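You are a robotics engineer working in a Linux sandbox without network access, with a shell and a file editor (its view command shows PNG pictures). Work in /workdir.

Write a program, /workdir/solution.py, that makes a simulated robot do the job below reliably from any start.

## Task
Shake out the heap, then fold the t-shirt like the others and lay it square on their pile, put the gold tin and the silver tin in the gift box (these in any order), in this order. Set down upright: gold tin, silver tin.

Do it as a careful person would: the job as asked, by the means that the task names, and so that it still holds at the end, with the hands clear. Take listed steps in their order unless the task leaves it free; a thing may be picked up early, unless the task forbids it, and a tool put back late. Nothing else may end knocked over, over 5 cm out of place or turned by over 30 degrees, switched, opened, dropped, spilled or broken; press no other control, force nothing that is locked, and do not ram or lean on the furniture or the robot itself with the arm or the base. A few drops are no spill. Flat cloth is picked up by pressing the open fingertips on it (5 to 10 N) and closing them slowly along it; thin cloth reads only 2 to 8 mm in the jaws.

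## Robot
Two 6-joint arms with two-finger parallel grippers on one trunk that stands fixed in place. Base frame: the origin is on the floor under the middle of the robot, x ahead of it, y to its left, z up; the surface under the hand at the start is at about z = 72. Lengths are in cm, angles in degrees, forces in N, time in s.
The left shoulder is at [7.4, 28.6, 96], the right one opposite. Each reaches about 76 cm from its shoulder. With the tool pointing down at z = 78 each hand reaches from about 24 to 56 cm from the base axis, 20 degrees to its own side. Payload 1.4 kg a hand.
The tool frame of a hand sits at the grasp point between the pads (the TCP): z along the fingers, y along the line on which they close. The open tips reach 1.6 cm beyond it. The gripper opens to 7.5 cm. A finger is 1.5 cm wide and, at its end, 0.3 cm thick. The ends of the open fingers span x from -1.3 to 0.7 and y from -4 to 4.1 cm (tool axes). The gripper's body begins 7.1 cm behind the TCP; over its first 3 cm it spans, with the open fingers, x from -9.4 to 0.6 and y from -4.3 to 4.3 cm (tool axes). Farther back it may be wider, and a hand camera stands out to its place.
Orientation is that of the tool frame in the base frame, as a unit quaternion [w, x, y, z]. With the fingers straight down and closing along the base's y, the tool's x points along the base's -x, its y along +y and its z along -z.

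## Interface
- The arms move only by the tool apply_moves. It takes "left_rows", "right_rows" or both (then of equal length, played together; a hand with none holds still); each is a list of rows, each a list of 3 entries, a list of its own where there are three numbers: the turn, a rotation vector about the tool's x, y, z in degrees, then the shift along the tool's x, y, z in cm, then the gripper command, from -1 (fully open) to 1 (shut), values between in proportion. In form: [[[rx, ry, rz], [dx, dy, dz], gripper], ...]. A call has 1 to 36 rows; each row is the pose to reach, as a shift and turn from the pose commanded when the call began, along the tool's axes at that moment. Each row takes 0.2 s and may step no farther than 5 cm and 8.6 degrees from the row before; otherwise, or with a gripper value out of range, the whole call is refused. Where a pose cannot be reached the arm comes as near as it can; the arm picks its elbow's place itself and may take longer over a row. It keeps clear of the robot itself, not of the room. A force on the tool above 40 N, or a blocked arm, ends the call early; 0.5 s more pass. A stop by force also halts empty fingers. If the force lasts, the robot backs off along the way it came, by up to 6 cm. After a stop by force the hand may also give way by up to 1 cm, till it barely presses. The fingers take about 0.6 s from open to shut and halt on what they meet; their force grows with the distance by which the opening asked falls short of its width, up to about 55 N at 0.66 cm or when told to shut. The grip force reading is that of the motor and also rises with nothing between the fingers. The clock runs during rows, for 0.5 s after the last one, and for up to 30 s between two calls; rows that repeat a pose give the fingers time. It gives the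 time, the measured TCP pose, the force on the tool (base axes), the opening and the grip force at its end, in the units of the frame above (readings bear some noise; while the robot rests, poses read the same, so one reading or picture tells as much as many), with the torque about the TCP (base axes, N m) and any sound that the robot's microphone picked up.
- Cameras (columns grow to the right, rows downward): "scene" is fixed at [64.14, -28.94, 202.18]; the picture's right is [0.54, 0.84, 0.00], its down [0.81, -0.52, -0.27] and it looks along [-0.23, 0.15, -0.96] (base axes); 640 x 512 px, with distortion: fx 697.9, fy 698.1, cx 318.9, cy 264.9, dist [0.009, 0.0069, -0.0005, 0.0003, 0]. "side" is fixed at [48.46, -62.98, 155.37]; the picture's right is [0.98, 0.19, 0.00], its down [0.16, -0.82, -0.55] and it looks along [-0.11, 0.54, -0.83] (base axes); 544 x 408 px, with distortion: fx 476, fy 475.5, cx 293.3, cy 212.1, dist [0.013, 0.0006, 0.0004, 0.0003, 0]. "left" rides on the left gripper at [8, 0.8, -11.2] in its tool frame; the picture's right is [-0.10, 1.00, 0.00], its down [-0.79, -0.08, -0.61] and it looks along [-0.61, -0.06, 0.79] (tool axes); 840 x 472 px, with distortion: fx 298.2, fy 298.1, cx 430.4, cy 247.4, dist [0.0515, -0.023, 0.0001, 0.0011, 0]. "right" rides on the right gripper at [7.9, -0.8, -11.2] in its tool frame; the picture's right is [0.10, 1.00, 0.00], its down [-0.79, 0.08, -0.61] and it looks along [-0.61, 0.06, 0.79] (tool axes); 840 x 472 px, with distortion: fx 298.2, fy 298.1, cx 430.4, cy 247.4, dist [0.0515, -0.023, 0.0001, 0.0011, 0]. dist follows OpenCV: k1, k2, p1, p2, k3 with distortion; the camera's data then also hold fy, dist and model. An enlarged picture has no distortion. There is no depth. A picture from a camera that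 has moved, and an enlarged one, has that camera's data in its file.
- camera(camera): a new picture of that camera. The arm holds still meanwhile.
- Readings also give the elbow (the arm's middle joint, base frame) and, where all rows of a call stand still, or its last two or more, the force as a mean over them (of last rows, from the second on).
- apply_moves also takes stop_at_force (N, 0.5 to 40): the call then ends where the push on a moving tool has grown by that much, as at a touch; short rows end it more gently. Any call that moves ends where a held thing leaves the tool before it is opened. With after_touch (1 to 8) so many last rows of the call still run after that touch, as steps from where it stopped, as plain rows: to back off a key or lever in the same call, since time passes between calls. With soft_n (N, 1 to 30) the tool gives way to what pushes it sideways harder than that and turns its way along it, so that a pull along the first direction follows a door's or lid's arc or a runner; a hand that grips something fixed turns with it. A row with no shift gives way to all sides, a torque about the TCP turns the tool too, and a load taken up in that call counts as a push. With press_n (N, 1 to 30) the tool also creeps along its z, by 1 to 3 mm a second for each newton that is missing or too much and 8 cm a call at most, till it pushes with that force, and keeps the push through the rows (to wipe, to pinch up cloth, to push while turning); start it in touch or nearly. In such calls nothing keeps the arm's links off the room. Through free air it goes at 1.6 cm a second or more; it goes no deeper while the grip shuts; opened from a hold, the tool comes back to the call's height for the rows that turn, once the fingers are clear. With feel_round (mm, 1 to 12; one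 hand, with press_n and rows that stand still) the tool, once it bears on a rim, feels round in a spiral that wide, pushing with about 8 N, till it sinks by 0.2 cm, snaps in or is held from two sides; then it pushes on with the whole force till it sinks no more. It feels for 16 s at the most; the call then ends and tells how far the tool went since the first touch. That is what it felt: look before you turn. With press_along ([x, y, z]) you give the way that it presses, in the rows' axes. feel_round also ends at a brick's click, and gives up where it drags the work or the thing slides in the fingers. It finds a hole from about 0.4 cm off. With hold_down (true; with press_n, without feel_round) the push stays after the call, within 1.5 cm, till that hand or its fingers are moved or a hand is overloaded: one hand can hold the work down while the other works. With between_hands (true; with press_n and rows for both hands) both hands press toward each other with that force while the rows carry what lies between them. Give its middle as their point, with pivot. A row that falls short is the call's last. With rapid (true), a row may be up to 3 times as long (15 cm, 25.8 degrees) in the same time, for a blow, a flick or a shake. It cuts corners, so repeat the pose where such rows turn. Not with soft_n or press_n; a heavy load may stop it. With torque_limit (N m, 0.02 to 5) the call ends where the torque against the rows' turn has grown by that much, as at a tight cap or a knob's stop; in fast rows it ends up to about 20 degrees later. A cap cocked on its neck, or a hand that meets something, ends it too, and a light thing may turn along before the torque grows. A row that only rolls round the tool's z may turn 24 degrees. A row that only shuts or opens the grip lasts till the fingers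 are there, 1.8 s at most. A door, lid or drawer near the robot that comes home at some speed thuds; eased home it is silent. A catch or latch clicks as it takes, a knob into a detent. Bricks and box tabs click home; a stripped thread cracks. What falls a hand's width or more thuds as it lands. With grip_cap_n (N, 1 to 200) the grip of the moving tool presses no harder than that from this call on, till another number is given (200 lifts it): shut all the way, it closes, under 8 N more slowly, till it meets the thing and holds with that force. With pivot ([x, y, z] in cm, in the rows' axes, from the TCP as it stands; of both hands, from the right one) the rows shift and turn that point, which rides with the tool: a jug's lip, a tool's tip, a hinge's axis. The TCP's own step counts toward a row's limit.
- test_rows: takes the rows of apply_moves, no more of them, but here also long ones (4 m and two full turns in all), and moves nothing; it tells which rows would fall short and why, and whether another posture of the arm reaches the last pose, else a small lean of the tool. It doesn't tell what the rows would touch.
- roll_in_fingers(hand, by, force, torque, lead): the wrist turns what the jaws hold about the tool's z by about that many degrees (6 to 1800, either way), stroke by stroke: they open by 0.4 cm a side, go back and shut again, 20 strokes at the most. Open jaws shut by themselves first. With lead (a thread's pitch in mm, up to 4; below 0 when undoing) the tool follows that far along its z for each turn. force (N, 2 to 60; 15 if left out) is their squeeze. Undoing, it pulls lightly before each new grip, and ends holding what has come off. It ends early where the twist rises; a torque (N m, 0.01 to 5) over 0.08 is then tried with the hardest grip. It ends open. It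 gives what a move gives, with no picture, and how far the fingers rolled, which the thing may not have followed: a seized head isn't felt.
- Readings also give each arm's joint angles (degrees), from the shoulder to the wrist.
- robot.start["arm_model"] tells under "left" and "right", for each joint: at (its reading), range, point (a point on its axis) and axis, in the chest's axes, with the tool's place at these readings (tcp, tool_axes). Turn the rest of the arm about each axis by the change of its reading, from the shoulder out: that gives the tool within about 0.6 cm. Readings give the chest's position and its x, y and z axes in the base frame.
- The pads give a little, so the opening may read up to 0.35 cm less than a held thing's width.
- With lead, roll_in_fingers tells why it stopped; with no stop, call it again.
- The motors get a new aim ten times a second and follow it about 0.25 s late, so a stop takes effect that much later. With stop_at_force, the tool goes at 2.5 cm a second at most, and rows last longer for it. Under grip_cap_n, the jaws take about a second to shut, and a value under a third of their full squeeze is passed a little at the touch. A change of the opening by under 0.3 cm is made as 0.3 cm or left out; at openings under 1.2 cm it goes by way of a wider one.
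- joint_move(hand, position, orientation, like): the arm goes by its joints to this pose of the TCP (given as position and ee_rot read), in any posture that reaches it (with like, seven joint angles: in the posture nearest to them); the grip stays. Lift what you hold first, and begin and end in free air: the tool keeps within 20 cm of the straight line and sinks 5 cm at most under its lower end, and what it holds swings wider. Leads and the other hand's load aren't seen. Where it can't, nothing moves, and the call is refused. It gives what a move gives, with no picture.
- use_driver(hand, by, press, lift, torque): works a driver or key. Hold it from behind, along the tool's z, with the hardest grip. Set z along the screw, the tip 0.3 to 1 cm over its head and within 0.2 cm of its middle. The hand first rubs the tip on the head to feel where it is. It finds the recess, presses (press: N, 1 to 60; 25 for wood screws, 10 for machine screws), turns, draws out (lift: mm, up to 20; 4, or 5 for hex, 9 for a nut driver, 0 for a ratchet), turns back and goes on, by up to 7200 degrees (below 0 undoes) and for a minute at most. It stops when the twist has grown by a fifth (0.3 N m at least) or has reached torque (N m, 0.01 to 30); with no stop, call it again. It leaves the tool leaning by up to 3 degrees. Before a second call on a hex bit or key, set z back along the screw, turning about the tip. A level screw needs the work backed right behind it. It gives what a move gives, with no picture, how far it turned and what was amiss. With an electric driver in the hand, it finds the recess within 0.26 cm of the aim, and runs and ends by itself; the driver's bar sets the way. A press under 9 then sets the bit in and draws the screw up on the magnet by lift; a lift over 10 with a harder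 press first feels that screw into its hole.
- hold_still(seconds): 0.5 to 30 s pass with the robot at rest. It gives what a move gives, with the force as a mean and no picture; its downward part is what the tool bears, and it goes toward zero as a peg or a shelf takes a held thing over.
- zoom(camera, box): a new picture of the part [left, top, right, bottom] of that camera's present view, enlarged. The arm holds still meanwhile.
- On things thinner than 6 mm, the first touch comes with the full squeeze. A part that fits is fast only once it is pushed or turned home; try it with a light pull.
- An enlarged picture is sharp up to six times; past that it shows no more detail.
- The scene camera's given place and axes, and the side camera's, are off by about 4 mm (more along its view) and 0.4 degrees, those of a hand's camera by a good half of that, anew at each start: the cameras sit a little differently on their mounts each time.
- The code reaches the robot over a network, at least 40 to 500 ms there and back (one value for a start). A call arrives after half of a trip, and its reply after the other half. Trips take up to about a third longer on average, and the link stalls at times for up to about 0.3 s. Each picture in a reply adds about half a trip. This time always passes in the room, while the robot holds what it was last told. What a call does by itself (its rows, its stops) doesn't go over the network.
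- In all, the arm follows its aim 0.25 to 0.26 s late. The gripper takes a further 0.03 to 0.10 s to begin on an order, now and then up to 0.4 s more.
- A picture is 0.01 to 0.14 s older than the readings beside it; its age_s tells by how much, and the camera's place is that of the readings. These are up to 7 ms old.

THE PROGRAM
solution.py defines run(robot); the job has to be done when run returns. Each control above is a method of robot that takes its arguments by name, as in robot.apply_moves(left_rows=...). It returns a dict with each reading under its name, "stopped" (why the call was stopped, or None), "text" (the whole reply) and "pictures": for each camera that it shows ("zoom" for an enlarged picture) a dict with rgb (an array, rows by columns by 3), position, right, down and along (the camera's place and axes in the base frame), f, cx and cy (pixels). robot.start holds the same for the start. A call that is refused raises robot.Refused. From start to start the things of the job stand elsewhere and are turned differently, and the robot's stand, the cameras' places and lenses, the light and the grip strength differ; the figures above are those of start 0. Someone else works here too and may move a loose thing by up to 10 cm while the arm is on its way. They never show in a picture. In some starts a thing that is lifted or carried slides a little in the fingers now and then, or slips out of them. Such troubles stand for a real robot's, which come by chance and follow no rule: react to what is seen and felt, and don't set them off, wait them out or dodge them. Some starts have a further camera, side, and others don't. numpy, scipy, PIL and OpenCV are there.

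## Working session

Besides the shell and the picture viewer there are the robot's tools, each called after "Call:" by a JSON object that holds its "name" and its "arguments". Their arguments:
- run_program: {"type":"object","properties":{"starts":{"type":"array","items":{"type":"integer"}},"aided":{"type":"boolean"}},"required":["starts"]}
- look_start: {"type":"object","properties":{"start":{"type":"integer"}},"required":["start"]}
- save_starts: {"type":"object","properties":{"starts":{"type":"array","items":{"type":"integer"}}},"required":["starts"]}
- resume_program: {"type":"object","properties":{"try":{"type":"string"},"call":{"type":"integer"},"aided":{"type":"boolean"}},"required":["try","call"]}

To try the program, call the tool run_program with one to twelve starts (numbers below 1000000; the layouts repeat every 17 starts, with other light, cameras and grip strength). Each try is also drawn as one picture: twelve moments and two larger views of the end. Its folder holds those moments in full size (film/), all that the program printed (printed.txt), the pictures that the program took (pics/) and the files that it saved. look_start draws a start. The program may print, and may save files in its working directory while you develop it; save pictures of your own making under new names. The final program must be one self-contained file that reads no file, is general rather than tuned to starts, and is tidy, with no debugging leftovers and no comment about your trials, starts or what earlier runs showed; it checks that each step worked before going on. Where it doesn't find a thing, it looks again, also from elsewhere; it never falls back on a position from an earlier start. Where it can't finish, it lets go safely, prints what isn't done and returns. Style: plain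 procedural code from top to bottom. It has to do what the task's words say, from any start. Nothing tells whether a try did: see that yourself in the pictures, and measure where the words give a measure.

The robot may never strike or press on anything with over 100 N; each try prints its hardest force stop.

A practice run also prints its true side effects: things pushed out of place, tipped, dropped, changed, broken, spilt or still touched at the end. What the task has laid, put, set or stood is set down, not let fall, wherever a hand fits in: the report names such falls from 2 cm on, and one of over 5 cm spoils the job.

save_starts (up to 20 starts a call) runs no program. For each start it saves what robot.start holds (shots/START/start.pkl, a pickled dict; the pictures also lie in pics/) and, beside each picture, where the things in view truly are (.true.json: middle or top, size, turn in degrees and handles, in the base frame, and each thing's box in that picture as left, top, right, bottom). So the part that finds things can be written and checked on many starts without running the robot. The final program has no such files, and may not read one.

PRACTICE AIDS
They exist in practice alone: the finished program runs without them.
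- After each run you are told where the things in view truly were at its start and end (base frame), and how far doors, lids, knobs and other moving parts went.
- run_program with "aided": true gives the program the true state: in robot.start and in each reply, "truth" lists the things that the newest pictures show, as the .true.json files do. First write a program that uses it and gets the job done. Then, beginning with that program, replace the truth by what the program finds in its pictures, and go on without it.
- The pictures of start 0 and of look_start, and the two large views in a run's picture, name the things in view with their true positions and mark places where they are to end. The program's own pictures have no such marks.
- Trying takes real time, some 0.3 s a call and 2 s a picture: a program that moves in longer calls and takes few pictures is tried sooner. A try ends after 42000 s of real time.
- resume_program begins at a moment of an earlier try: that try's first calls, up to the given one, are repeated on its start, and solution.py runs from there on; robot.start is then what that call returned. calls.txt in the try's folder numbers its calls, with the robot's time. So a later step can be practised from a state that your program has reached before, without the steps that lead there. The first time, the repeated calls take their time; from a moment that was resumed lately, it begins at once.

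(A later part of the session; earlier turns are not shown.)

```bash
cd /workdir && cat src/a_motion.py && cat src/f_main.py && cat src/x_debug.py && cat src/t7.py src/t8.py
```

```text
import math

import cv2
import numpy as np
from scipy.optimize import least_squares
from scipy.spatial.transform import Rotation

TABLE = 72.0
HANDS = ('left', 'right')
SIDE = {'left': 1, 'right': -1}
OTHER = {'left': 'right', 'right': 'left'}
JOINT_LOW = (-148, -88, 2, -88, 2, -118)
JOINT_HIGH = (173, 118, 175, 88, 178, 118)
UPPER_ARM, FOREARM = 26.4, 25.22
JOINT_STIFFNESS = np.array([8000, 8000, 1000])  # shoulder, elbow, wrist in N cm per radian

# A hand's pose is [x, y, z, bearing, tilt, roll, opening]: the fingers lean by
# tilt from straight down toward the bearing; with roll 0 the jaws close level.
Z, BEARING, TILT, ROLL, OPENING = range(2, 7)
aimed = {}
reading = {}
place = {}


class Failed(Exception):
    pass


# ---------------------------------------------------------------- geometry

def unit(degrees):
    return np.array([math.cos(math.radians(degrees)), math.sin(math.radians(degrees))])


def heading(v):
    return math.degrees(math.atan2(v[1], v[0]))


def wrap(degrees, period=360.0):
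    return (degrees + period / 2) % period - period / 2


def tool_axes(bearing, tilt, roll):
    cb, sb, ct, st, cr, sr = (f(math.radians(a)) for a in (bearing, tilt, roll) for f in (math.cos, math.sin))
    x, y = (-ct * cb, -ct * sb, -st), (-sb, cb, 0.0)
    return ([cr * a - sr * b for a, b in zip(x, y)], [cr * b + sr * a for a, b in zip(x, y)],
            [st * cb, st * sb, -ct])


def rotation(pose):
    return np.array(tool_axes(*pose[BEARING:OPENING])).T


def posture(hand, pose):
    """The joint angles at a pose in radians, and the cm left to the stretched arm."""
    side = SIDE[hand]
    x, _, z = tool_axes(*pose[BEARING:OPENING])
    wrist = [pose[i] - 4.4 * x[i] - 16.63 * z[i] - o for i, o in enumerate((6, 30 * side, 96))]
    swing = math.atan2(wrist[1], wrist[0])
    c, s = math.cos(swing), math.sin(swing)
    sideways = math.asin(max(-1, min(1, c * z[1] - s * z[0])))
    pitch = math.atan2(-z[2], c * z[0] + s * z[1])
    pitch += 2 * math.pi * (pitch < -math.pi / 2)
    out = math.hypot(wrist[0], wrist[1]) - 7.4 * math.cos(pitch) - 2
    up = wrist[2] + 7.4 * math.sin(pitch)
    spare = UPPER_ARM + FOREARM - math.hypot(out, up)
    span = min(max(math.hypot(out, up), 2.0), UPPER_ARM + FOREARM - 1e-6)
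    shoulder = math.atan2(out, up) - math.acos((UPPER_ARM ** 2 + span ** 2 - FOREARM ** 2) / (2 * UPPER_ARM * span))
    elbow = math.pi + 0.24 - math.acos((UPPER_ARM ** 2 + FOREARM ** 2 - span ** 2) / (2 * UPPER_ARM * FOREARM))
    x0 = (-math.sin(pitch) * c, -math.sin(pitch) * s, -math.cos(pitch))
    y0 = (z[1] * x0[2] - z[2] * x0[1], z[2] * x0[0] - z[0] * x0[2], z[0] * x0[1] - z[1] * x0[0])
    roll = math.atan2(sum(a * b for a, b in zip(x, y0)), sum(a * b for a, b in zip(x, x0)))
    return (-side * swing, shoulder, elbow, pitch - shoulder - elbow + math.pi / 2,
            math.pi / 2 + side * sideways, -side * roll), spare


def joint_margin(hand, pose):
    """Degrees left to the nearest joint limit or to the stretched arm."""
    joints, spare = posture(hand, pose)
    return min(5 * spare, *(min(math.degrees(q) - low, high - math.degrees(q))
                            for q, low, high in zip(joints, JOINT_LOW, JOINT_HIGH)))


def pressing(hand, pose, force):
    """The pose to command so that the soft arm stays at this one and presses down with that force."""
    (swing, shoulder, elbow, *_), _ = posture(hand, pose)
    along = unit(-SIDE[hand] * math.degrees(swing))
    tcp = np.array([(pose[:2] - (6, 30 * SIDE[hand])) @ along, pose[Z]])
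    joints = np.cumsum([(2, 96), UPPER_ARM * np.array([math.sin(shoulder), math.cos(shoulder)]),
                        FOREARM * np.array([math.sin(shoulder + elbow - 0.24), math.cos(shoulder + elbow - 0.24)])], 0)
    arms = tcp - joints
    turns = force * arms[:, 0] / JOINT_STIFFNESS
    command = shifted(pose, (*(along * (turns @ arms[:, 1])), -turns @ arms[:, 0]))
    command[TILT] -= math.degrees(turns.sum())
    return command


def outward(hand, point):
    return heading((point[0] - 6, point[1] - 30 * SIDE[hand]))


def with_reach(hand, pose, margin):
    """The pose with the nearest tilt that leaves the joints this margin, or else a smaller one."""
    trial = [float(v) for v in pose]
    for least in (margin, 0.6 * margin, 0.25 * margin):
        for change in range(0, 111, 2):
            for tilt in (pose[TILT] + change, pose[TILT] - change):
                trial[TILT] = tilt
                if min(-10, pose[TILT]) <= tilt <= 110 and joint_margin(hand, trial) > least:
                    return np.array(trial)
    return pose


def at(hand, point, bearing=None, tilt=0, roll=0, opening=None):
    """A pose within reach; close to the trunk the fingers lean back so that the wrist clears it."""
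    if tilt == 0 and abs(point[1]) < 40:
        tilt = np.interp(point[0], (25, 31), (-12, 0))
    return with_reach(hand, np.array([*point, outward(hand, point) if bearing is None else bearing, tilt, roll,
                                      np.nan if opening is None else opening], float), 13)


def shifted(pose, by=(0, 0, 0), opening=None):
    pose = np.array(pose, float)
    pose[:3] += by
    if opening is not None:
        pose[OPENING] = opening
    return pose


# ------------------------------------------------------------------ motion

def position(hand):
    return np.array(reading[hand + '_position'], float)


def gap(hand):
    return reading[hand + '_grip_width']


def yaw_of(hand):
    return aimed[hand][BEARING] + aimed[hand][ROLL]


def measured_axes(hand):
    w, x, y, z = reading[hand + '_ee_rot']
    return Rotation.from_quat([x, y, z, w]).as_matrix()


def take_measured_pose(hand):
    axes, ahead = measured_axes(hand), outward(hand, position(hand))
    bearing = ahead + wrap(heading(axes[:2, 2]) - ahead, 180)
    tilt = math.degrees(math.atan2(axes[:2, 2] @ unit(bearing), -axes[2, 2]))
    plain = np.array(tool_axes(bearing, tilt, 0))
    roll = math.degrees(math.atan2(-axes[:, 0] @ plain[1], axes[:, 0] @ plain[0]))
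    opening = aimed[hand][OPENING] if hand in aimed else gap(hand)
    aimed[hand] = np.array([*position(hand), bearing, tilt, wrap(bearing + roll - ahead) + ahead - bearing, opening])


def as_rows(hand, poses):
    base = rotation(aimed[hand]).T
    return [[Rotation.from_matrix(base @ rotation(p)).as_rotvec(degrees=True).tolist(),
             (base @ (p[:3] - aimed[hand][:3])).tolist(), float(np.clip(1 - p[OPENING] / 3.75, -1, 1))] for p in poses]


def reaches(robot, hand, *poses):
    rows = as_rows(hand, [shifted(pose, opening=aimed[hand][OPENING]) for pose in poses])
    return 'short' not in robot.test_rows(**{hand + '_rows': rows})['text']


def play(robot, rows, **options):
    """Plays one pose a row for each hand; False if the rows were cut short."""
    count = len(next(iter(rows.values())))
    for first in range(0, count, 36):
        arguments = {}
        for hand, poses in rows.items():
            arguments[hand + '_rows'] = as_rows(hand, poses[first:first + 36])
            aimed[hand] = poses[first:first + 36][-1].copy()
        reading.update(robot.apply_moves(**arguments, **options))
        leeway = 3 if 'out of reach' in reading['text'] else 9
        astray = any(np.linalg.norm(position(hand) - aimed[hand][:3]) > leeway for hand in rows)
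        if reading['stopped'] or astray:
            for hand in rows:
                turning = astray or np.abs(rows[hand][first] - aimed[hand])[BEARING:OPENING].max() > 1
                if turning:
                    take_measured_pose(hand)
                aimed[hand][:3] = position(hand)
            return False
    return True


def plan(legs, step, turn):
    """Rows along straight legs, each a dict of poses, with the tilt kept within reach."""
    hands = [hand for hand in HANDS if any(hand in leg for leg in legs)]
    now = {hand: aimed[hand] for hand in hands}
    rows = {hand: [] for hand in hands}
    for leg in legs:
        goal = {hand: np.where(np.isnan(leg.get(hand, now[hand])), now[hand], leg.get(hand, now[hand]))
                for hand in hands}
        parts = 1 + int(max(np.abs((goal[h] - now[h])[:OPENING] / [3, 3, 3, 8, 8, 8]).max() for h in hands))
        tracks, effort = {}, np.zeros(parts)
        for hand in hands:
            track = np.linspace(now[hand], goal[hand], parts + 1)
            for pose in track[1:]:
                pose[:] = with_reach(hand, pose, np.interp(pose[Z] - TABLE, (6, 10), (3, 9)))
            turns = Rotation.from_matrix([rotation(pose) for pose in track])
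            effort = np.maximum(effort, np.maximum(np.linalg.norm(np.diff(track[:, :3], axis=0), axis=1) / step,
                                                   np.degrees((turns[:-1].inv() * turns[1:]).magnitude()) / turn))
            tracks[hand] = track
        effort = np.concatenate([[0], np.cumsum(effort + 1e-6)])
        moments = np.linspace(0, effort[-1], max(int(math.ceil(effort[-1])), leg.get('rows', 1)) + 1)[1:]
        for hand in hands:
            rows[hand] += list(np.stack([np.interp(moments, effort, column) for column in tracks[hand].T], 1))
            now[hand] = tracks[hand][-1]
    return rows


def move(robot, *legs, step=4.7, turn=7.9, **options):
    """Moves along the legs from where the hands are read to be, which takes out the arms' sag."""
    hands = [hand for hand in HANDS if any(hand in leg for leg in legs)]
    for hand in hands:
        askew = Rotation.from_matrix(measured_axes(hand).T @ rotation(aimed[hand])).magnitude()
        if askew > math.radians(4.5) and np.linalg.norm(reading[hand + '_ft_force']) < 3:
            take_measured_pose(hand)
        aimed[hand][:3] = position(hand)
    done = play(robot, plan(legs, step, turn), **options)
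    if 'other arm' in reading['text']:
        play(robot, plan([{hand: here(hand, (0, 4 * SIDE[hand], 0)) for hand in hands}], step, turn))
    elif not done and "robot's body" in reading['text']:
        play(robot, plan([{hand: here(hand) + (3, 0, 2, 0, -10, 0, 0) for hand in hands}], step, turn))
    return done


def go(robot, *legs, **options):
    """A move that has to arrive; one that fell a little short is finished from where it ended."""
    if not move(robot, *legs, **options):
        goal = {hand: leg[hand] for leg in legs for hand in HANDS if hand in leg}
        close = all(np.linalg.norm(position(hand) - pose[:3]) < 14 for hand, pose in goal.items())
        if reading['stopped'] or not (close and move(robot, goal, **options)):
            raise Failed('a move was cut short')


def here(hand, by=(0, 0, 0), opening=None):
    return shifted([*position(hand), *aimed[hand][BEARING:]], by, opening)


def parked(hand, opening=None):
    return at(hand, (26, 42, 100) if hand == 'left' else (22, -54, 100), opening=opening)


def park(robot, *hands):
    for _ in range(3 * bool(hands)):
        lifts = {hand: here(hand, (0, 0, max(0, 88 - position(hand)[2]))) for hand in hands}
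        if move(robot, lifts, {hand: parked(hand) for hand in hands}):
            return


def facing(hand, point, yaw, tilt=0, bearing=None):
    """The jaws close across yaw; the fingers lean outward as far as the reach asks."""
    ahead = outward(hand, point)
    bearing = ahead if bearing is None else bearing
    return at(hand, point, bearing, tilt, ahead + np.clip(wrap(yaw - ahead), -102, 108) - bearing)


def tips_on(pose, z):
    """The pose shifted so that its fingertips, not its grasp point, are over its place and at this height."""
    return shifted(pose, np.array([0, 0, z + 0.3 - pose[Z]]) - 1.6 * rotation(pose)[:, 2])


def touch_down(robot, hand, pose):
    """Lowers the hand straight till it bears on something; gives how far above the pose it is then read to be."""
    move(robot, {hand: pose}, {hand: shifted(pose, (0, 0, -0.4))}, step=1)
    for _ in range(3):
        if position(hand)[2] < aimed[hand][Z] + 0.5 and reading[hand + '_ft_force'][2] < 4:
            play(robot, {hand: [shifted(aimed[hand], (0, 0, -0.6))]})
    return position(hand)[2] - pose[Z]


def let_go(robot, *hands, opening=3):
    move(robot, {hand: here(hand, (0, 0, 0.3), opening) for hand in hands})
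    move(robot, {hand: here(hand, (0, 0, 10)) for hand in hands})


# ------------------------------------------------------------------- the job

def fold_shirt(robot):
    if abs(place['slant']) > 15:
        raise Failed('the table does not lie in front of both arms')
    place['pile'] = locate_pile(robot)
    park(robot, 'right')
    clear_table(robot)
    take_heap(robot)
    for tries_left in range(7, -1, -1):
        try:
            fold_on_table(robot)
            middle, beyond, skew = measure_packet(robot)
            fetch_board(robot, middle)
            lay_on_pile(robot, beyond, skew)
            return
        except Failed as trouble:
            log('TROUBLE', str(trouble))
            if not tries_left:
                raise
        if distance(place['pile'][0], place.get('pile home', place['pile'])[0]) > 5:
            set_down(robot)
            if place.get('on the pile'):
                take_off_pile(robot)
            put_board_back(robot)


def put_tray_back(robot):
    if 'middle' in place:
        slide_tray(robot, place['tray home'], 2.5)


def attempt(robot, what, step, *arguments):
    try:
        step(robot, *arguments)
        return True
    except (Failed, robot.Refused) as trouble:
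        print('Not done: %s; %s.' % (what, trouble))
        log('TROUBLE', what, str(trouble))
        set_down(robot)
        return False


def run(robot):
    reading.update(robot.start)
    for hand in HANDS:
        take_measured_pose(hand)
    if not attempt(robot, 'anything of the job', survey):
        return
    attempt(robot, 'folding the shirt onto the pile', fold_shirt)
    attempt(robot, "putting the pile's board back", put_board_back)
    attempt(robot, 'putting the tray back', put_tray_back)
    for kind in ('gold', 'silver'):
        attempt(robot, 'putting the %s tin in the gift box' % kind, put_tin_in_box, kind)


import os, time
START = int(os.getcwd().split('start')[-1].split('_')[0]) if 'start' in os.getcwd() else 0
_LOG = open('log.txt', 'w')
NCALL = [0]
LIMIT = [9500]
TRUTH = {}
def log(*a):
    def f(v):
        if isinstance(v, (np.ndarray, float, np.floating)): return np.round(np.asarray(v, float), 2 if np.ndim(v) == 0 else 1).tolist()
        if isinstance(v, (tuple, list)): return [f(x) for x in v]
        if isinstance(v, dict): return {k: f(x) for k, x in v.items()}
        return v
    print(*[f(v) for v in a], file=_LOG, flush=True)
def note_truth(r):
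    for t in r.get('truth', []) if isinstance(r.get('truth'), list) else []:
        if 'centre' in t: TRUTH[t['name'] + (' %d' % round((t['centre'][2] - 73.6) / 2.1) if t['name'].startswith('folded') else '')] = t
def shirt_truth():
    return TRUTH.get('teal promo t-shirt', {})
def which(p):
    if 'own_corners' not in shirt_truth(): return None
    c = np.array(shirt_truth()['own_corners']); d = np.linalg.norm(c[:, :len(p)] - p, axis=1)
    return 'HHSS'[d.argmin()] + '%d:%.0f' % (d.argmin(), d.min())
class Spy:
    def __init__(s, robot):
        s.robot = robot; s.start = robot.start; s.Refused = robot.Refused; s.t0 = time.time(); note_truth(robot.start)
    def __getattr__(s, name):
        def call(**k):
            import sys
            f = sys._getframe(1); names = []
            while f and f.f_code.co_name not in ('run', '_run'):
                if f.f_code.co_name not in ('play', 'move', 'go', 'snap', 'overview', '<listcomp>', '<dictcomp>'): names.append(f.f_code.co_name)
                f = f.f_back
            if time.time() - s.t0 > LIMIT[0]: raise TimeoutError('time')
            r = getattr(s.robot, name)(**k); NCALL[0] += 1; note_truth(r)
            tag = '%d %s' % (NCALL[0], '<'.join(names[:2]))
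            if name == 'apply_moves':
                parts = []
                for h in HANDS:
                    if h + '_rows' in k:
                        w, x, y, z = r[h + '_ee_rot']
                        e = np.degrees((Rotation.from_quat([x, y, z, w]).inv() * Rotation.from_matrix(rotation(aimed[h]))).magnitude())
                        parts.append('%s %s e%s %.0f° F%s w%.2f' % (h[0], ','.join('%.1f' % v for v in aimed[h][:3]) + ',' + ','.join('%.0f' % v for v in aimed[h][3:6]), ','.join('%.1f' % v for v in np.array(r[h + '_position']) - aimed[h][:3]), e, ','.join('%.0f' % v for v in r[h + '_ft_force']), r[h + '_grip_width']))
                log(tag, 't=%.0f/%.0f' % (r['time'], time.time() - s.t0), ' | '.join(parts))
                extra = [l for l in r['text'].split('\n') if not l.startswith(('time', 'left_', 'right_', 'chest', 'truth')) and 'joints allow' not in l and 'stops so far' not in l]
                if extra or r['stopped']: log('    TEXT', (r['stopped'] or '')[:110], ' | '.join(extra)[:300])
            else:
                t = shirt_truth()
                log(tag, k.get('camera', name), *([np.array(t['own_corners']).round().astype(int).tolist(), 'neck', t.get('neck'), 'open', t.get('lies_open')] if t and k.get('camera') == 'scene' and 'own_corners' in t else []))
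            return r
        return call
def dump(name, view, masks=(), points=(), box=(10, 95, -75, 45), lines=()):
    im = np.clip(np.nan_to_num(view) * 215, 0, 255).astype(np.uint8)[:, :, ::-1].copy()
    px = lambda p: (int((p[1] + 110) * PIXELS), int((p[0] + 40) * PIXELS))
    a, b = px((box[0], box[2])), px((box[1], box[3]))
    if box == (10, 95, -75, 45):
        import pickle
        with open('d_%03d_%s.pkl' % (NCALL[0], name), 'wb') as f:
            pickle.dump({'view': np.float16(view[a[1]:b[1], a[0]:b[0]]), 'truth': shirt_truth(), 'place': {k: v for k, v in place.items() if k != 'free'}, 'aimed': aimed, 'reading': {k: v for k, v in reading.items() if k not in ('pictures', 'truth', 'text')}}, f)
    for m, c in zip(masks, ((0, 255, 255), (255, 0, 255), (0, 128, 255))):
        cv2.drawContours(im, cv2.findContours(m.astype(np.uint8), cv2.RETR_LIST, cv2.CHAIN_APPROX_NONE)[0], -1, c, 1)
    for p in points: cv2.circle(im, px(p), 4, (0, 0, 255), -1)
    for P in lines: cv2.polylines(im, [np.array([px(p) for p in P])], True, (0, 0, 255), 1)
    t = shirt_truth()
    if 'own_corners' in t:
        for i, p in enumerate(t['own_corners']): cv2.circle(im, px(p), 3, (255, 128, 0) if i < 2 else (255, 255, 255), -1)
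        if t.get('neck'): cv2.circle(im, px(t['neck']), 3, (0, 255, 0), -1)
    cv2.imwrite('v_%03d_%s.png' % (NCALL[0], name), im[max(a[1], 0):b[1], max(a[0], 0):b[0]][::-1, ::-1])


def resume(robot, run, call):
    import pickle, glob
    robot = Spy(robot); reading.update(robot.start)
    f = max(x for x in glob.glob('/workdir/runs/%s_start%d/d_*.pkl' % (run, START)) if int(x.split('d_')[-1][:3]) <= call)
    d = pickle.load(open(f, 'rb')); place.update(d['place']); aimed.update(d['aimed'])
    reading.update(robot.hold_still(seconds=0.5))
    place['free'] = (MAP_X > max(place['edge'] + 1, 23)) & (MAP_Y < place['middle'] + 28) & (depth_in(MAP, *place['tray'][:2], TRAY_SIZE) < -1)
    for hand in HANDS:
        take_measured_pose(hand); aimed[hand][OPENING] = 0 if gap(hand) < 1.5 else gap(hand)
    return robot


def zoom(robot, name, centre, z, cams=('scene', 'side'), reach=20):
    for cam in [c for c in cams if c in place['cameras']]:
        p = CAMS.get(cam) or CAMS.setdefault(cam, snap(robot, cam))
        u, v = project(p, np.array([*centre, z])); h = p['f'] * reach / (np.array([*centre, z]) - p['position']).dot(p['along'])
        H, W = p['rgb'].shape[:2]
        if not (10 < u < W - 10 and 10 < v < H - 10): continue
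        r = robot.zoom(camera=cam, box=[max(0, int(u - h)), max(0, int(v - h)), min(W, int(u + h)), min(H, int(v + h))])['pictures']['zoom']
        cv2.imwrite('z_%03d_%s_%s.png' % (NCALL[0], name, cam), r['rgb'][:, :, ::-1])
CAMS = {}



_run = run
def run(robot):
    try: _run(Spy(robot))
    except TimeoutError: print('TIME')


def _run(robot):
    reading.update(robot.start)
    for hand in HANDS:
        take_measured_pose(hand)
    survey(robot)
    if abs(place['slant']) < 15:
        place['pile'] = locate_pile(robot); park(robot, 'right')
        print('pile', np.round(place['pile'][0]), round(place['pile'][1]), 'edge', round(place['edge']))
        attempt(robot, 'clear', clear_table)
        attempt(robot, 'tray back', put_tray_back)
    for kind in ('gold', 'silver'):
        attempt(robot, kind, put_tin_in_box, kind)

def topple(robot, kind, rng):
    t = TRUTH[kind + ' tin']; tin = np.array(t['centre'][:2]); b = TRUTH['gift box']; box = (np.array(b['centre'][:2]), b['yaw'] + 90)
    other = np.array(TRUTH[('gold' if kind == 'silver' else 'silver') + ' tin']['centre'][:2])
    hand = 'right'
    if take_tin(robot, hand, kind, tin, box, other, at(hand, (*tin, 84))[TILT]):
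        where = rng.integers(3)
        spot = [box[0] + rng.uniform(-1.5, 1.5, 2), tin + rng.uniform(-1, 1, 2), box[0] + (-6, -14)][where]
        p = aimed[hand].copy()
        move(robot, lifted(8, hand), {hand: np.array([*spot, 83, outward(hand, spot) + rng.uniform(-70, 70), p[TILT] + 42, 0, np.nan])})
    leave_tin(robot, hand)
def _run(robot):
    reading.update(robot.start)
    for hand in HANDS:
        take_measured_pose(hand)
    survey(robot)
    rng = np.random.default_rng(START)
    for kind in ('gold', 'silver'):
        topple(robot, kind, rng)
    snap(robot, 'scene')
    for kind in ('gold', 'silver'):
        t = TRUTH[kind + ' tin']; log('TRUE', t)
        tin = np.array(t['centre'][:2])
        if t['centre'][2] > 70:
            look_at(robot, 'right', tin)
            move(robot, {'right': at('right', (*tin, 90), opening=7.5)}, {'right': at('right', (*tin, 82))})
            snap(robot, 'right')
    park(robot, 'right')
```

```bash
cd /workdir && cat src/b_vision.py
```

```text
# ------------------------------------------------------------------ vision
# Pictures are redrawn as maps of a level plane; what a camera doesn't show is NaN.

PIXELS = 4
MAP_X, MAP_Y = np.meshgrid(np.arange(-40, 100, 1 / PIXELS), np.arange(-110, 70, 1 / PIXELS), indexing='ij')
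MAP = np.stack([MAP_X, MAP_Y], -1).astype(np.float32)


def turned(points, degrees):
    c, s = unit(degrees)
    return np.asarray(points, float) @ np.array([[c, s], [-s, c]])


def distance(a, b):
    return np.linalg.norm(np.asarray(a)[..., :2] - np.asarray(b)[..., :2], axis=-1)


def project(picture, points):
    offset = np.asarray(points, np.float32) - np.float32(picture['position'])
    depth = offset @ np.float32(picture['along'])
    depth = np.where(depth < 1, np.nan, depth)
    x, y = offset @ np.float32(picture['right']) / depth, offset @ np.float32(picture['down']) / depth
    k1, k2, p1, p2, k3 = picture.get('dist', (0, 0, 0, 0, 0))
    r2 = x * x + y * y
    scale = np.where(r2 > 3.2, np.nan, 1 + r2 * (k1 + r2 * (k2 + r2 * k3)))
    u = x * scale + 2 * p1 * x * y + p2 * (r2 + 2 * x * x)
    v = y * scale + p1 * (r2 + 2 * y * y) + 2 * p2 * x * y
    return np.stack([picture['cx'] + picture['f'] * u, picture['cy'] + picture.get('fy', picture['f']) * v], -1)


def balanced(rgb):
    """The colours scaled so that the light table is white."""
    rgb = cv2.GaussianBlur(rgb, (0, 0), 0.7).astype(np.float32)
    some = rgb[::4, ::4].reshape(-1, 3)
    some = some[some.min(1) > 0.6 * some.max(1)]
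    return rgb / np.median(some[some.sum(1) >= np.percentile(some.sum(1), 60)], 0)


def blank_gripper(picture, hand):
    half = gap(hand) / 2
    finger = [(0.9, -0.2, 1.9), (0.9, 0.5, 1.9), (-1.5, -0.2, 1.9), (1, 3.4, -5), (1, -0.3, -6), (-5, -0.3, -4)]
    parts = [[(x, side * (half + y), z) for x, y, z in finger] for side in (1, -1)]
    parts.append([(x, side * max(4.6, half + 3.2), z) for side in (1, -1) for x, z in ((1, -5.8), (-1, -9), (-6, -4))])
    for part in parts:
        pixels = project(picture, position(hand) + np.array(part) @ measured_axes(hand).T)
        outline = cv2.convexHull(np.int32(pixels[~np.isnan(pixels).any(1)]))
        cv2.fillConvexPoly(picture['colour'], outline, (np.nan,) * 3)


def snap(robot, camera):
    picture = dict(robot.camera(camera=camera)['pictures'][camera])
    picture['colour'] = balanced(picture['rgb'])
    if camera in HANDS:
        blank_gripper(picture, camera)
    return picture


def top_view(picture, z):
    pixels = project(picture, np.dstack([MAP, np.full_like(MAP[..., 0], z)]))
    return cv2.remap(picture['colour'], np.nan_to_num(pixels, nan=-99).astype(np.float32), None, cv2.INTER_LINEAR,
                     borderValue=(np.nan,) * 3)


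def known(view):
    return ~np.isnan(view[..., 0])


def teal(view):
    r, g, b = np.moveaxis(view, -1, 0)
    return (g - r > 0.18 * (g + r)) & (b > 0.8 * g) & (b < 1.2 * g) & (g > 0.05)


def red(view):
    r, g, b = np.moveaxis(view, -1, 0)
    return (r > 1.7 * g) & (r > 1.7 * b) & (g < 1.45 * b) & (r > 0.12)


def ochre(view):
    """The gold tin, the wooden board and the badge on the shirts."""
    r, g, b = np.moveaxis(view, -1, 0)
    return (r > 1.45 * b) & (g > 1.2 * b) & (r > 1.03 * g) & (r < 1.7 * g) & (r > 0.15)


def pale(view, least=0.6):
    return (view.min(-1) > 0.75 * view.max(-1)) & (view.mean(-1) > least)


def morph(mask, operation, radius):
    size = 2 * int(round(radius * PIXELS)) + 1
    disc = cv2.getStructuringElement(cv2.MORPH_ELLIPSE, (size, size))
    return cv2.morphologyEx(mask.astype(np.uint8), operation, disc) > 0


def patches(mask, least):
    """The connected patches of at least that area, largest first, with their holes filled."""
    outlines = cv2.findContours(mask.astype(np.uint8), cv2.RETR_EXTERNAL, cv2.CHAIN_APPROX_NONE)[0]
    outlines = [o for o in outlines if cv2.contourArea(o) >= least * PIXELS ** 2]
    return [cv2.drawContours(np.zeros(mask.shape, np.uint8), [o], -1, 1, -1) > 0
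            for o in sorted(outlines, key=cv2.contourArea, reverse=True)]


def sample(image, points):
    index = np.round((np.asarray(points) - MAP[0, 0]) * PIXELS).astype(int)
    return image[np.clip(index[..., 0], 0, image.shape[0] - 1), np.clip(index[..., 1], 0, image.shape[1] - 1)]


def grid(reach):
    steps = np.arange(-int(reach * PIXELS), int(reach * PIXELS) + 1) / PIXELS
    return np.stack(np.meshgrid(steps, steps, indexing='ij'), -1)


def depth_in(points, centre, angle, size):
    """How far the points lie inside a rectangle; below zero outside it."""
    return np.min(np.array(size) / 2 - abs(turned(points - np.asarray(centre), -angle)), -1)


def fit_rectangle(score, size, near, reach, angles, band=1.5):
    """The centre, angle and quality of the rectangle with most score inside and least outside its border.

    Only a band along the border counts; with none, the whole inside does.
    """
    offsets = grid(int(math.hypot(*size) / 2 + 2))
    near = np.round(np.asarray(near[:2], float) * PIXELS) / PIXELS
    window = np.nan_to_num(sample(score, near + grid(offsets.max() + reach))).astype(np.float32)

    def best_at(angle):
        depth = depth_in(offsets, (0, 0), angle, size)
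        kernel = np.float32(np.clip(3 * depth, -1, 1) * np.clip(band - abs(depth), 0, 1) if band else depth > 0)
        response = cv2.matchTemplate(window, kernel, cv2.TM_CCORR) / abs(kernel).sum()
        return near + grid(reach).reshape(-1, 2)[response.argmax()], float(angle), float(response.max())

    rough = max(map(best_at, angles), key=lambda fit: fit[2])
    return max(map(best_at, rough[1] + np.arange(-3, 3.1, 0.5)), key=lambda fit: fit[2])


# ------------------------------------------------------ tray, box and tins

TRAY_SIZE, TRAY_FLOOR = (27.0, 15.0), 72.4
BOX_SIZE, BOX_FLOOR, BOX_RIM = (12.5, 12.5), 72.8, 77.4
TIN_RADIUS, TIN_HEIGHT = 2.05, 5.8


def footprint(picture, colour, low, high):
    """1 under an upright thing of this colour, -1 beside it and 0 where the picture doesn't tell."""
    views = [top_view(picture, z) for z in (low, high)]
    beside = (known(views[0]) & ~colour(views[0])) | (known(views[1]) & ~colour(views[1]))
    return (colour(views[0]) & colour(views[1])).astype(np.float32) - beside


def find_box(picture, near=None):
    score = footprint(picture, red, TRAY_FLOOR + 0.2, BOX_RIM)
    guesses = [MAP[patch].mean(0) for patch in patches(score > 0, 40)[:4]] if near is None else [near]
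    fits = [fit_rectangle(score, BOX_SIZE, guess, 11, range(-45, 45, 5)) for guess in guesses]
    best = max(fits, key=lambda fit: fit[2], default=None)
    return best if best and best[2] > (0.62 if near is None else 0.35) else None


def find_tray(picture, near, reach, angles, least=0.27):
    """The tray is grey and has a dark line along its rim."""
    view = top_view(picture, TRAY_FLOOR + 0.3)
    shade = view.mean(-1)
    light = np.percentile(np.append(shade[(distance(MAP, near) < 24) & pale(view, 0.3)], 1), 70)
    line = 1 - shade / cv2.morphologyEx(np.nan_to_num(shade) + 0.01, cv2.MORPH_CLOSE, np.ones((7, 7)))
    score = (np.clip((0.68 - shade / light) / 0.15, -1, 1) + 5 * line) * (view.min(-1) > 0.6 * view.max(-1))
    fit = fit_rectangle(score, TRAY_SIZE, near, reach, angles)
    return fit if fit[2] > least else None


def on_tin(axis, toward, angle, along):
    """A point on a tin's wall from its middle: so far along its axis, and so far round from the side toward the eye."""
    aside = np.cross(axis, toward) / np.linalg.norm(np.cross(axis, toward))
    return TIN_RADIUS * unit(angle) @ (np.cross(aside, axis), aside) + np.multiply.outer(along, axis)


def find_tin(picture, kind, near, reach):
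    """The middle of the gold or the silver tin, from its outline, and the direction of its axis if it lies; or Nones."""
    eye, lid = np.array(picture['position']), TRAY_FLOOR + TIN_HEIGHT
    close, toward = eye[2] < lid + 30, eye - (*near[:2], TRAY_FLOOR + 2.5)
    view = top_view(picture, lid)
    slopes = np.nan_to_num(np.stack(np.gradient(cv2.GaussianBlur(np.log(view + 0.1), (0, 0), 0.6), axis=(0, 1)), -1))
    colour = ochre(view) if kind == 'gold' else pale(view, 0.15 if close else 0.42)
    spots = np.round(np.asarray(near[:2]) * PIXELS) / PIXELS + grid(reach).reshape(-1, 2)

    def fit(lying):
        axis = np.array([0, 0, 1] if lying is None else [*unit(lying), 0])
        level = TRAY_FLOOR + (TIN_HEIGHT / 2 if lying is None else TIN_RADIUS)

        def shown(middles, angle, along, size=1):
            point = size * on_tin(axis, toward, angle, 0) + along * axis
            return eye[:2] + (middles + point[:2] - eye[:2]) * (eye[2] - lid) / (eye[2] - level - point[2])

        def edge(angle, along):
            step = (angle + 1, along) if abs(along) == TIN_HEIGHT / 2 else (angle, along + 0.1)
            runs = heading(shown(near[:2], *step) - shown(near[:2], angle, along))
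            slope = sample(slopes, shown(middles, angle, along))
            across, lengthwise = (np.linalg.norm(slope @ unit(runs + turn), axis=-1) for turn in (90, 0))
            return (across - lengthwise) / (np.hypot(across, lengthwise) + 0.05)

        outline = [(angle, TIN_HEIGHT / 2) for angle in range(0, 360, 15)]
        face = [(angle, TIN_HEIGHT / 2, 0.7) for angle in range(0, 360, 30)]
        if close or lying is not None:
            outline += [(angle, along) for angle in (-82, 82) for along in np.linspace(-2, 2, 7)]
            outline += [(angle, -TIN_HEIGHT / 2) for angle in range(-75, 76, 15)]
        if lying is not None:
            face = [(angle, along) for angle in (-40, -15, 15, 40) for along in (-1.5, 0, 1.5)]
        share = np.mean([sample(colour, shown(spots, *point)) for point in face], 0)
        middles, share = spots[share >= 0.4 * share.max()], share[share >= 0.4 * share.max()]
        score = np.mean([edge(*point) for point in outline], 0) * np.clip(share / 0.6, 0, 1)
        return score.max(), middles[score >= score.max() - 0.02].mean(0), lying

    fits = [fit(None)]
    fits += [fit(heading(toward) + turn) for turn in range(-85, 90, 10)]
    score, middle, lying = max(fits, key=lambda found: found[0])
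    log('tin', kind, fits[0][:2], max(fits[1:], key=lambda found: found[0]))
    return (middle, lying) if score > (0.22 if close else 0.38) else (None, None)


def find_edge(view, tray):
    """The direction across the table's near edge and the edge's distance from the robot's axis."""
    shade = np.where(pale(view, 0.2), np.log(view.mean(-1) + 0.05), np.nan)
    along = np.arange(-45, 45, 0.5)[:, None]
    steps = []
    for angle in range(round(tray[1]) - 28, round(tray[1]) + 29):
        across = tray[0] @ unit(angle) + np.arange(-32, -10, 0.25)[:, None, None]
        lines = sample(shade, across * unit(angle) + (along + tray[0] @ unit(angle + 90)) * unit(angle + 90))
        rises = np.clip(np.minimum(lines[6:], lines[5:-1]) - np.maximum(lines[:-6], lines[1:-5]), -0.2, 0.2)
        seam = np.clip(lines[5:-1] - np.fmin(lines[2:-4], lines[3:-3]), 0, 0.2)
        score = np.nansum((rises + seam) * (lines[6:] > -0.35), 1)
        steps.append((score.max(), angle, float(across[score.argmax() + 3, 0, 0])))
    return max(steps)[1:]


# ----------------------------------------------------------- pile and table

PILE_SIZE, PILE_TOP = (24.4, 21.5), 78.8
BOARD_SIZE, BOARD_TOP = (30.0, 25.0), 72.6


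def cloth_colour(view):
    """The shirts' teal with their print."""
    plain = teal(view)
    return plain | (known(view) & morph(plain, cv2.MORPH_CLOSE, 0.75))


def badge(view):
    return morph(ochre(view) & morph(teal(view), cv2.MORPH_CLOSE, 5), cv2.MORPH_OPEN, 0.5)


def find_pile(picture):
    """The middle of the shirts that lie on a board and the direction from their badge to their collar, or None."""
    score = footprint(picture, lambda view: cloth_colour(view) | badge(view), BOARD_TOP + 1, PILE_TOP - 1)
    view = top_view(picture, BOARD_TOP)
    board = morph(ochre(view) & ~badge(view), cv2.MORPH_OPEN, 0.25)

    def margin(patch):
        return (morph(patch, cv2.MORPH_DILATE, 5) & ~patch & board).sum() / PIXELS ** 2

    found = [patch for patch in patches(score > 0, 80) if margin(patch) > 40]
    log('margins', [margin(patch) for patch in patches(score > 0, 80)])
    if not found:
        return None
    centre, angle, quality = fit_rectangle(score, (23, 23), MAP[max(found, key=margin)].mean(0), 9, range(-45, 45, 5))
    mark = badge(top_view(picture, PILE_TOP)) & (depth_in(MAP, centre, angle, (23, 23)) > 0)
    if quality < 0.2 or mark.sum() < 4 * PIXELS ** 2:
        return None
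    upward = heading(centre - MAP[mark].mean(0))
    return fit_rectangle(score, PILE_SIZE, centre, 3, upward + wrap(angle - upward, 90) + np.arange(-5, 6, 5))


def arm_shadow(picture, z):
    """The part of the map that the arms hide from a fixed camera."""
    shadow = np.zeros(MAP_X.shape, np.uint8)
    eye = np.array(picture['position'])
    for hand in HANDS:
        axes = measured_axes(hand)
        wrist = position(hand) - 4.4 * axes[:, 0] - 14 * axes[:, 2]
        elbow = np.array(reading[hand + '_elbow'])
        chain = [(6, 30 * SIDE[hand], 96), elbow, wrist - 8 * axes[:, 2], wrist, wrist + axes @ (12, 0, 2)]
        for point in np.vstack([np.linspace(a, b, 10) for a, b in zip(chain, chain[1:])]):
            scale = (eye[2] - z) / max(eye[2] - point[2], 10)
            row, column = (eye[:2] + (point[:2] - eye[:2]) * scale - MAP[0, 0]) * PIXELS
            cv2.circle(shadow, (int(column), int(row)), int(6 * scale * PIXELS), 1, -1)
    return shadow > 0


def overview(robot, z, wanted):
    """The scene camera's map, filled in from the side camera where it lacks something wanted."""
    view = np.full((*MAP_X.shape, 3), np.nan, np.float32)
    for camera in ('scene', 'side'):
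        if camera in place['cameras'] and (wanted & ~known(view)).sum() > 8 * PIXELS ** 2:
            picture = snap(robot, camera)
            more = top_view(picture, z)
            fresh = ~known(view) & (~arm_shadow(picture, z) | cloth_colour(more) | badge(more))
            view[fresh] = more[fresh]
    return view
```

```bash
cd /workdir && sed -n 1,300p src/d_cloth.py
```

```text
# ----------------------------------------------------------- seeing the shirt

CLOTH = TABLE + 0.5
SHIRT_WIDTH = 34.6
WORD = 13.7  # the length of the word that is printed on the chest


def displacement(view, close, spot, span):
    """How far from its place on the map a hand's close view shows the cloth within about this span of the spot."""
    near, reach = np.round(spot * PIXELS) / PIXELS, 3.5 + span / 3.5
    seen, mapped = sample(close, near + grid(3 * span)), sample(view, near + grid(3 * span + reach))
    weight = np.exp(-distance(grid(3 * span), (0, 0)) / span) * known(seen)
    cost = sum(cv2.matchTemplate(np.float32(known(mapped) & (teal(mapped) == cloth)),
                                 np.float32(weight * (teal(seen) != cloth)), cv2.TM_CCORR) for cloth in (True, False))
    return -grid(reach).reshape(-1, 2)[np.argmin(cost + 0.5 * distance(grid(reach), (0, 0)) ** 2)]


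def see_shirt(robot, level=CLOTH):
    """A map of the table and the shirt's patch on it; free hands look at what the fixed cameras don't show."""
    zone = (MAP_X > place['edge'] - 1) & (depth_in(MAP, *place['pile'][:2], BOARD_SIZE) < -1)
    view = overview(robot, level, (abs(MAP_X - 52) < 14) & (abs(MAP_Y - place['middle']) < 22))
    for hand in ('right', 'left', None):
        found = patches(morph(cloth_colour(view) | badge(view), cv2.MORPH_CLOSE, 0.5) & zone, 60)
        unseen = MAP[morph(found[0], cv2.MORPH_DILATE, 0.25) & ~known(view)] if found else None
        if not hand or found and (len(unseen) < 13 * PIXELS or any(map(holds, HANDS))):
            break
        if not holds(hand):
            spot = unseen.mean(0) if found else (48, 25 * SIDE[hand] - 15)
            more = top_view(look_at(robot, hand, spot, 34), level)
            if found:
                more = sample(more, MAP + displacement(view, more, spot, 10.5))
            view = np.where(np.isnan(view), more, view)
            park(robot, hand)
    if not found:
        raise Failed('the shirt was not found')
    dump('shirt', view, found[:1])
    return view, found[0]


def tip_of(shirt, direction, hand=None):
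    """The outermost point of the cloth in this direction, of those that the hand reaches."""
    points = MAP[shirt & place['free']]
    if not len(points):
        raise Failed('no part of the shirt lies free')
    beyond = np.maximum(distance(points, (6, 30 * SIDE[hand])) - 64, 0) if hand else 0
    return points[np.argmax(points @ unit(direction) - 3 * beyond)]


def hem_corners(view, shirt):
    """The corners of a straight, square-ended far edge as long as the hem, or None."""
    bare = known(view) & ~shirt
    for turn in (0, 20, -20):
        corners = {hand: tip_of(shirt, turn + 35 * SIDE[hand]) for hand in HANDS}
        left, right = corners.values()
        angle = heading(left - right) - 90
        line = np.linspace(left, right, 30)[3:-3]
        straight = not (sample(bare, line - 2.5 * unit(angle)) | sample(shirt, line + 3.5 * unit(angle))).any()
        square = all(not sample(shirt, tip + turned((-8, 4 * SIDE[hand]), angle))
                     and not sample(bare, tip + turned((-9, -4 * SIDE[hand]), angle)) for hand, tip in corners.items())
        log('hem?', distance(left, right), straight, square)
        plain = not chest_is_up(view, shirt & (MAP_X > line[:, 0].mean() - 16))
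        if 27 < distance(left, right) < 39 and abs(angle) < 30 and line[:, 0].mean() > 46 and straight and square and plain:
            return corners
    return None


def collar_of_open_shirt(view, shirt):
    """Where the collar is if the shirt lies open, stretched away from the hands, and the area that is amiss."""
    def flaws(collar):
        down, across = collar[0] - MAP_X, abs(MAP_Y - collar[1])
        body = (across < SHIRT_WIDTH / 2 - 2.5) & (down > np.maximum(2.5, across - 5)) & (down < 26)
        around = ((across > 29) | (down < 0.45 * across - 5)) & (down < 19)
        return ((body & pale(view, 0.55) & ~shirt).sum() + (around & shirt).sum()) / PIXELS ** 2

    top = tip_of(shirt, 0)[0]
    collar = min((np.array([top, place['middle'] + aside]) for aside in (0, 1.5, -1.5, 3, -3)), key=flaws)
    log('collar', collar, flaws(collar))
    return collar, flaws(collar) if max(54, place['edge'] + 23) < top < 67 else math.inf


def collar_near(view, guess, downward):
    """The middle of the collar, from the dark seam that runs round its front."""
    shade = np.where(teal(view), np.log(view[..., 1] + 0.05), np.nan).astype(np.float32)
    spots = guess + grid(5)

    def seam(angle):
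        inner, middle, outer = (sample(shade, spots + turned(unit(angle) * (radius - 0.7, radius), downward))
                                for radius in (4.6, 5.2, 5.8))
        return cv2.dilate(np.clip(np.nan_to_num(np.minimum(inner, outer) - middle), 0, 0.1), np.ones((3, 3)))

    score = np.mean([seam(angle) for angle in range(-80, 81, 8)], 0) * np.exp(-distance(spots, guess) ** 2 / 150)
    return spots[score == score.max()][0]


def lettering(view, shirt, rough):
    """The middle of what shows of the word on the chest, the direction toward the collar and the word's length."""
    inside = morph(shirt, cv2.MORPH_ERODE, 0.75) & known(view) & ~morph(badge(view), cv2.MORPH_DILATE, 1)
    plain = view[inside & teal(view), 0]
    found = plain.size and patches(morph(inside & (view[..., 0] > np.median(plain) + 0.2), cv2.MORPH_CLOSE, 1), 8)
    if not found:
        return np.zeros(2), rough, 0
    points = MAP[found[0]]
    upward = rough + wrap(heading(np.linalg.svd(points - points.mean(0), full_matrices=False)[2][1]) - rough, 180)
    local = turned(points, -upward)
    log('word', np.ptp(local, axis=0), upward, rough)
    return turned((np.median(local[:, 0]), (local[:, 1].min() + local[:, 1].max()) / 2), upward), upward, np.ptp(local[:, 1])


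def chest_of(view, shirt, rough):
    chest, upward, length = lettering(view, shirt, rough)
    if abs(length - WORD) > 2.5 or abs(upward - rough) > 25:
        raise Failed('the chest does not lie flat')
    return chest, upward


def chest_is_up(view, shirt):
    warm = (view[..., 0] > 1.15 * view[..., 2]) & (view[..., 0] > 0.35)
    return (warm & morph(shirt, cv2.MORPH_ERODE, 1)).sum() > PIXELS ** 2


def creases(view, chest, upward):
    """The area of the dark creases round the word on the chest."""
    light = view[teal(view) & (depth_in(MAP, chest, upward, (13, 13)) > 0), 1]
    return (light < 0.78 * np.median(np.append(light, 1))).sum() / PIXELS ** 2


def straight_edge(shirt, rough):
    """The middle, outward direction and length of the straight edge that faces about this way."""
    border = MAP[shirt & ~morph(shirt, cv2.MORPH_ERODE, 0.25)]
    border = border[sample(shirt, border - 2 * unit(rough)) & ~sample(shirt, border + 1.5 * unit(rough))]
    heights = [border @ unit(angle) for angle in rough + np.arange(-24, 25, 2)]
    points = border[max((abs(h - level) < 0.8 for h in heights for level in h[::4]), key=np.sum)]
    along = np.linalg.svd(points - points.mean(0), full_matrices=False)[2][0]
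    low, high = np.percentile((points - points.mean(0)) @ along, (1, 99))
    return points.mean(0) + along * (low + high) / 2, rough + wrap(heading(along) + 90 - rough, 180), high - low


def end_of(shirt, start, direction):
    """Where the cloth ends on the way from a point on it."""
    line = start + np.arange(0, 45, 0.125)[:, None] * unit(direction)
    return line[np.argmin(sample(shirt, line))]


# ---------------------------------------------------------- handling the shirt

sighted = {}  # each hand's last close view and the place in it that the hand was aimed at
misfit = {}  # from the map to each hand's own readings, as last measured


def holds(hand):
    return aimed[hand][OPENING] == 0 and gap(hand) > 0.06


def fingertips(pose):
    return pose[:2] + 1.6 * rotation(pose)[:2, 2]


def carry(robot, *legs, **options):
    go(robot, *legs, **options)
    if not all(holds(hand) for hand in HANDS if hand in legs[-1]):
        raise Failed('the shirt slipped out')


def on_table(hand, spot, yaw=None, tilt=0):
    """The pose with both fingertips on the table round the spot."""
    bearing = outward(hand, spot) if yaw is None else yaw
    return tips_on(at(hand, (*spot, TABLE + 2), bearing, tilt), TABLE)


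def sight(robot, view, poses, level=CLOTH):
    """Looks from close above the poses; gives them with the errors of the hands' readings taken out.

    Those errors are mostly turns of the wrist, which move the fingertips less than the camera's view.
    """
    go(robot, *({hand: shifted(pose, (0, 0, up), 7.5) for hand, pose in poses.items()} for up in (10, 5)))
    for hand, pose in poses.items():
        close = top_view(snap(robot, hand), level)
        if not teal(close).any():
            raise Failed('the shirt is not where it was seen')
        off = displacement(view, close, fingertips(pose), 3.5)
        sighted[hand] = close, fingertips(pose) + off
        misfit[hand] = turned(turned(off, -pose[BEARING]) * (0.75 - 0.007 * pose[TILT], 0.75), pose[BEARING])
        log('misfit', hand, fingertips(pose), off, misfit[hand])
    return {hand: shifted(pose, (*misfit[hand], 0)) for hand, pose in poses.items()}


def pinch(robot, poses, width, force=6, pinned=(0, 0), least=0):
    """Presses the open fingertips on the cloth and closes them along it; False if they catch too little or too much.

    The finger that lies in the pinned direction stays where it is while the other one closes.
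    """
    def jaws(opening, press, up=0):
        by = (*np.multiply(pinned, (width - opening) / 2), up)
        return {hand: pressing(hand, shifted(pose, by, opening), press) for hand, pose in poses.items()}

    move(robot, {**jaws(width, 0, 3.2), 'rows': 2})
    move(robot, jaws(width, 0), jaws(width, force - 1), {**jaws(width, force - 0.5), 'rows': 2},
         {**jaws(0, force + 1), 'rows': round(3 + width)}, {**jaws(0, force - 1), 'rows': 3}, jaws(0, 0, 2.5), step=1.3)
    missed = [hand for hand in poses if not (holds(hand) and least < gap(hand) < 1.3 + width / 4)]
    if missed:
        let_go(robot, *missed)
    return not missed


def take_tip(robot, view, shirt, hand, tip, width=3.0, yaw=None):
    """Pinches the cloth just inside the tip, and farther in after a miss."""
    for reach in (4, 9, 14):
        spot = MAP[shirt & (distance(MAP, tip) < reach)].mean(0)
        if pinch(robot, sight(robot, view, {hand: on_table(hand, spot, yaw)}), width):
            return
    raise Failed('the fingers did not catch the cloth')


def abreast(centre, z, width, angle=0, jaws=12):
    """The hands side by side across the angle, turned toward each other by jaws."""
    return {hand: facing(hand, (*(centre + SIDE[hand] * width / 2 * unit(angle + 90)), z), angle - SIDE[hand] * jaws)
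            for hand in HANDS}


def lifted(up, *hands):
    return {hand: here(hand, (0, 0, up)) for hand in hands}


def apart():
    return float(np.linalg.norm(position('left') - position('right')))


def set_down(robot):
    """Lays what the hands hold of the shirt on the free part of the table, and parks them."""
    if all(map(holds, HANDS)):
        move(robot, {'left': here('left', opening=4), 'rows': 2}, {'left': here('left', (0, 6, 6), 4)})
    park(robot, *(hand for hand in HANDS if not holds(hand)))
    for hand in filter(holds, HANDS):
        spot = (47, place['middle'] + 10)
        for _ in range(3):
            if move(robot, lifted(8, hand), {hand: at(hand, (spot[0], position(hand)[1], 132))},
                    {hand: at(hand, (*spot, 125))}, {hand: at(hand, (*spot, TABLE + 7))}):
                break
        let_go(robot, hand)
        park(robot, hand)
        place['on the pile'] = False


def shake(robot, *hands):
    play(robot, {hand: [shifted(aimed[hand], (0, 0, -10)), aimed[hand]] * 2 for hand in hands}, rapid=True)


# ------------------------------------------------------------- shaking it out

def take_heap(robot):
    _, heap = see_shirt(robot)
    depth = cv2.distanceTransform(np.uint8(heap), cv2.DIST_L2, 3)
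    top = at('right', (*MAP[depth == depth.max()][0], TABLE + 5.5), opening=4)
    move(robot, {'right': shifted(top, (0, 0, 12))}, {'right': top, 'rows': 4}, {'right': shifted(top, opening=0)})


def draw_out(robot):
    """The right hand shakes the shirt and trails it over the table, which leaves a corner at the far end."""
    x, start = max(42, place['edge'] + 13), min(place['middle'] + 20, 10)
    carry(robot, lifted(12, 'right'), {'right': at('right', (x, (start + position('right')[1]) / 2, 131))})
    shake(robot, 'right')
    carry(robot, {'right': at('right', (x, start, 126))}, {'right': at('right', (x, start - 51, TABLE + 5))})
    return see_shirt(robot)


def lower(robot, width):
    """Brings the hands down on the table, with the cloth between them slack."""
    near = max(place['edge'] + 7, 31)
    go(robot, abreast((near - 1, place['middle']), 80, width - 3), abreast((near, place['middle']), 76, width - 4))


def take_far_corners(robot):
    """Ends with two corners that lie far apart in the hands."""
    if all(map(holds, HANDS)):
        lower(robot, max(apart(), 32))
    elif holds('left'):
        x = max(42, place['edge'] + 13)
        go(robot, lifted(8, 'left'), {'left': at('left', (x, place['middle'], 125))},
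           {'left': at('left', (x, place['middle'] + 18, TABLE + 4))})
    if holds('left'):
        let_go(robot, 'left')
    park(robot, *(hand for hand in HANDS if not holds(hand)))
    if not holds('right'):
        view, shirt = see_shirt(robot)
        take_tip(robot, view, shirt, 'right', tip_of(shirt, -70, 'right'), 4)
    for wanted in (52, 42, 0):
        view, shirt = draw_out(robot)
        tip = tip_of(shirt, 90)
        hand = 'left' if distance(tip, position('right')) > wanted + 2 else 'right'
        log('strip', distance(tip, position('right')), 'held', which(position('right')), 'tip', which(tip))
        if hand == 'right':
            let_go(robot, 'right')
        take_tip(robot, view, shirt, hand, tip, 4)
        if hand == 'left':
            return


def held_high(width):
```

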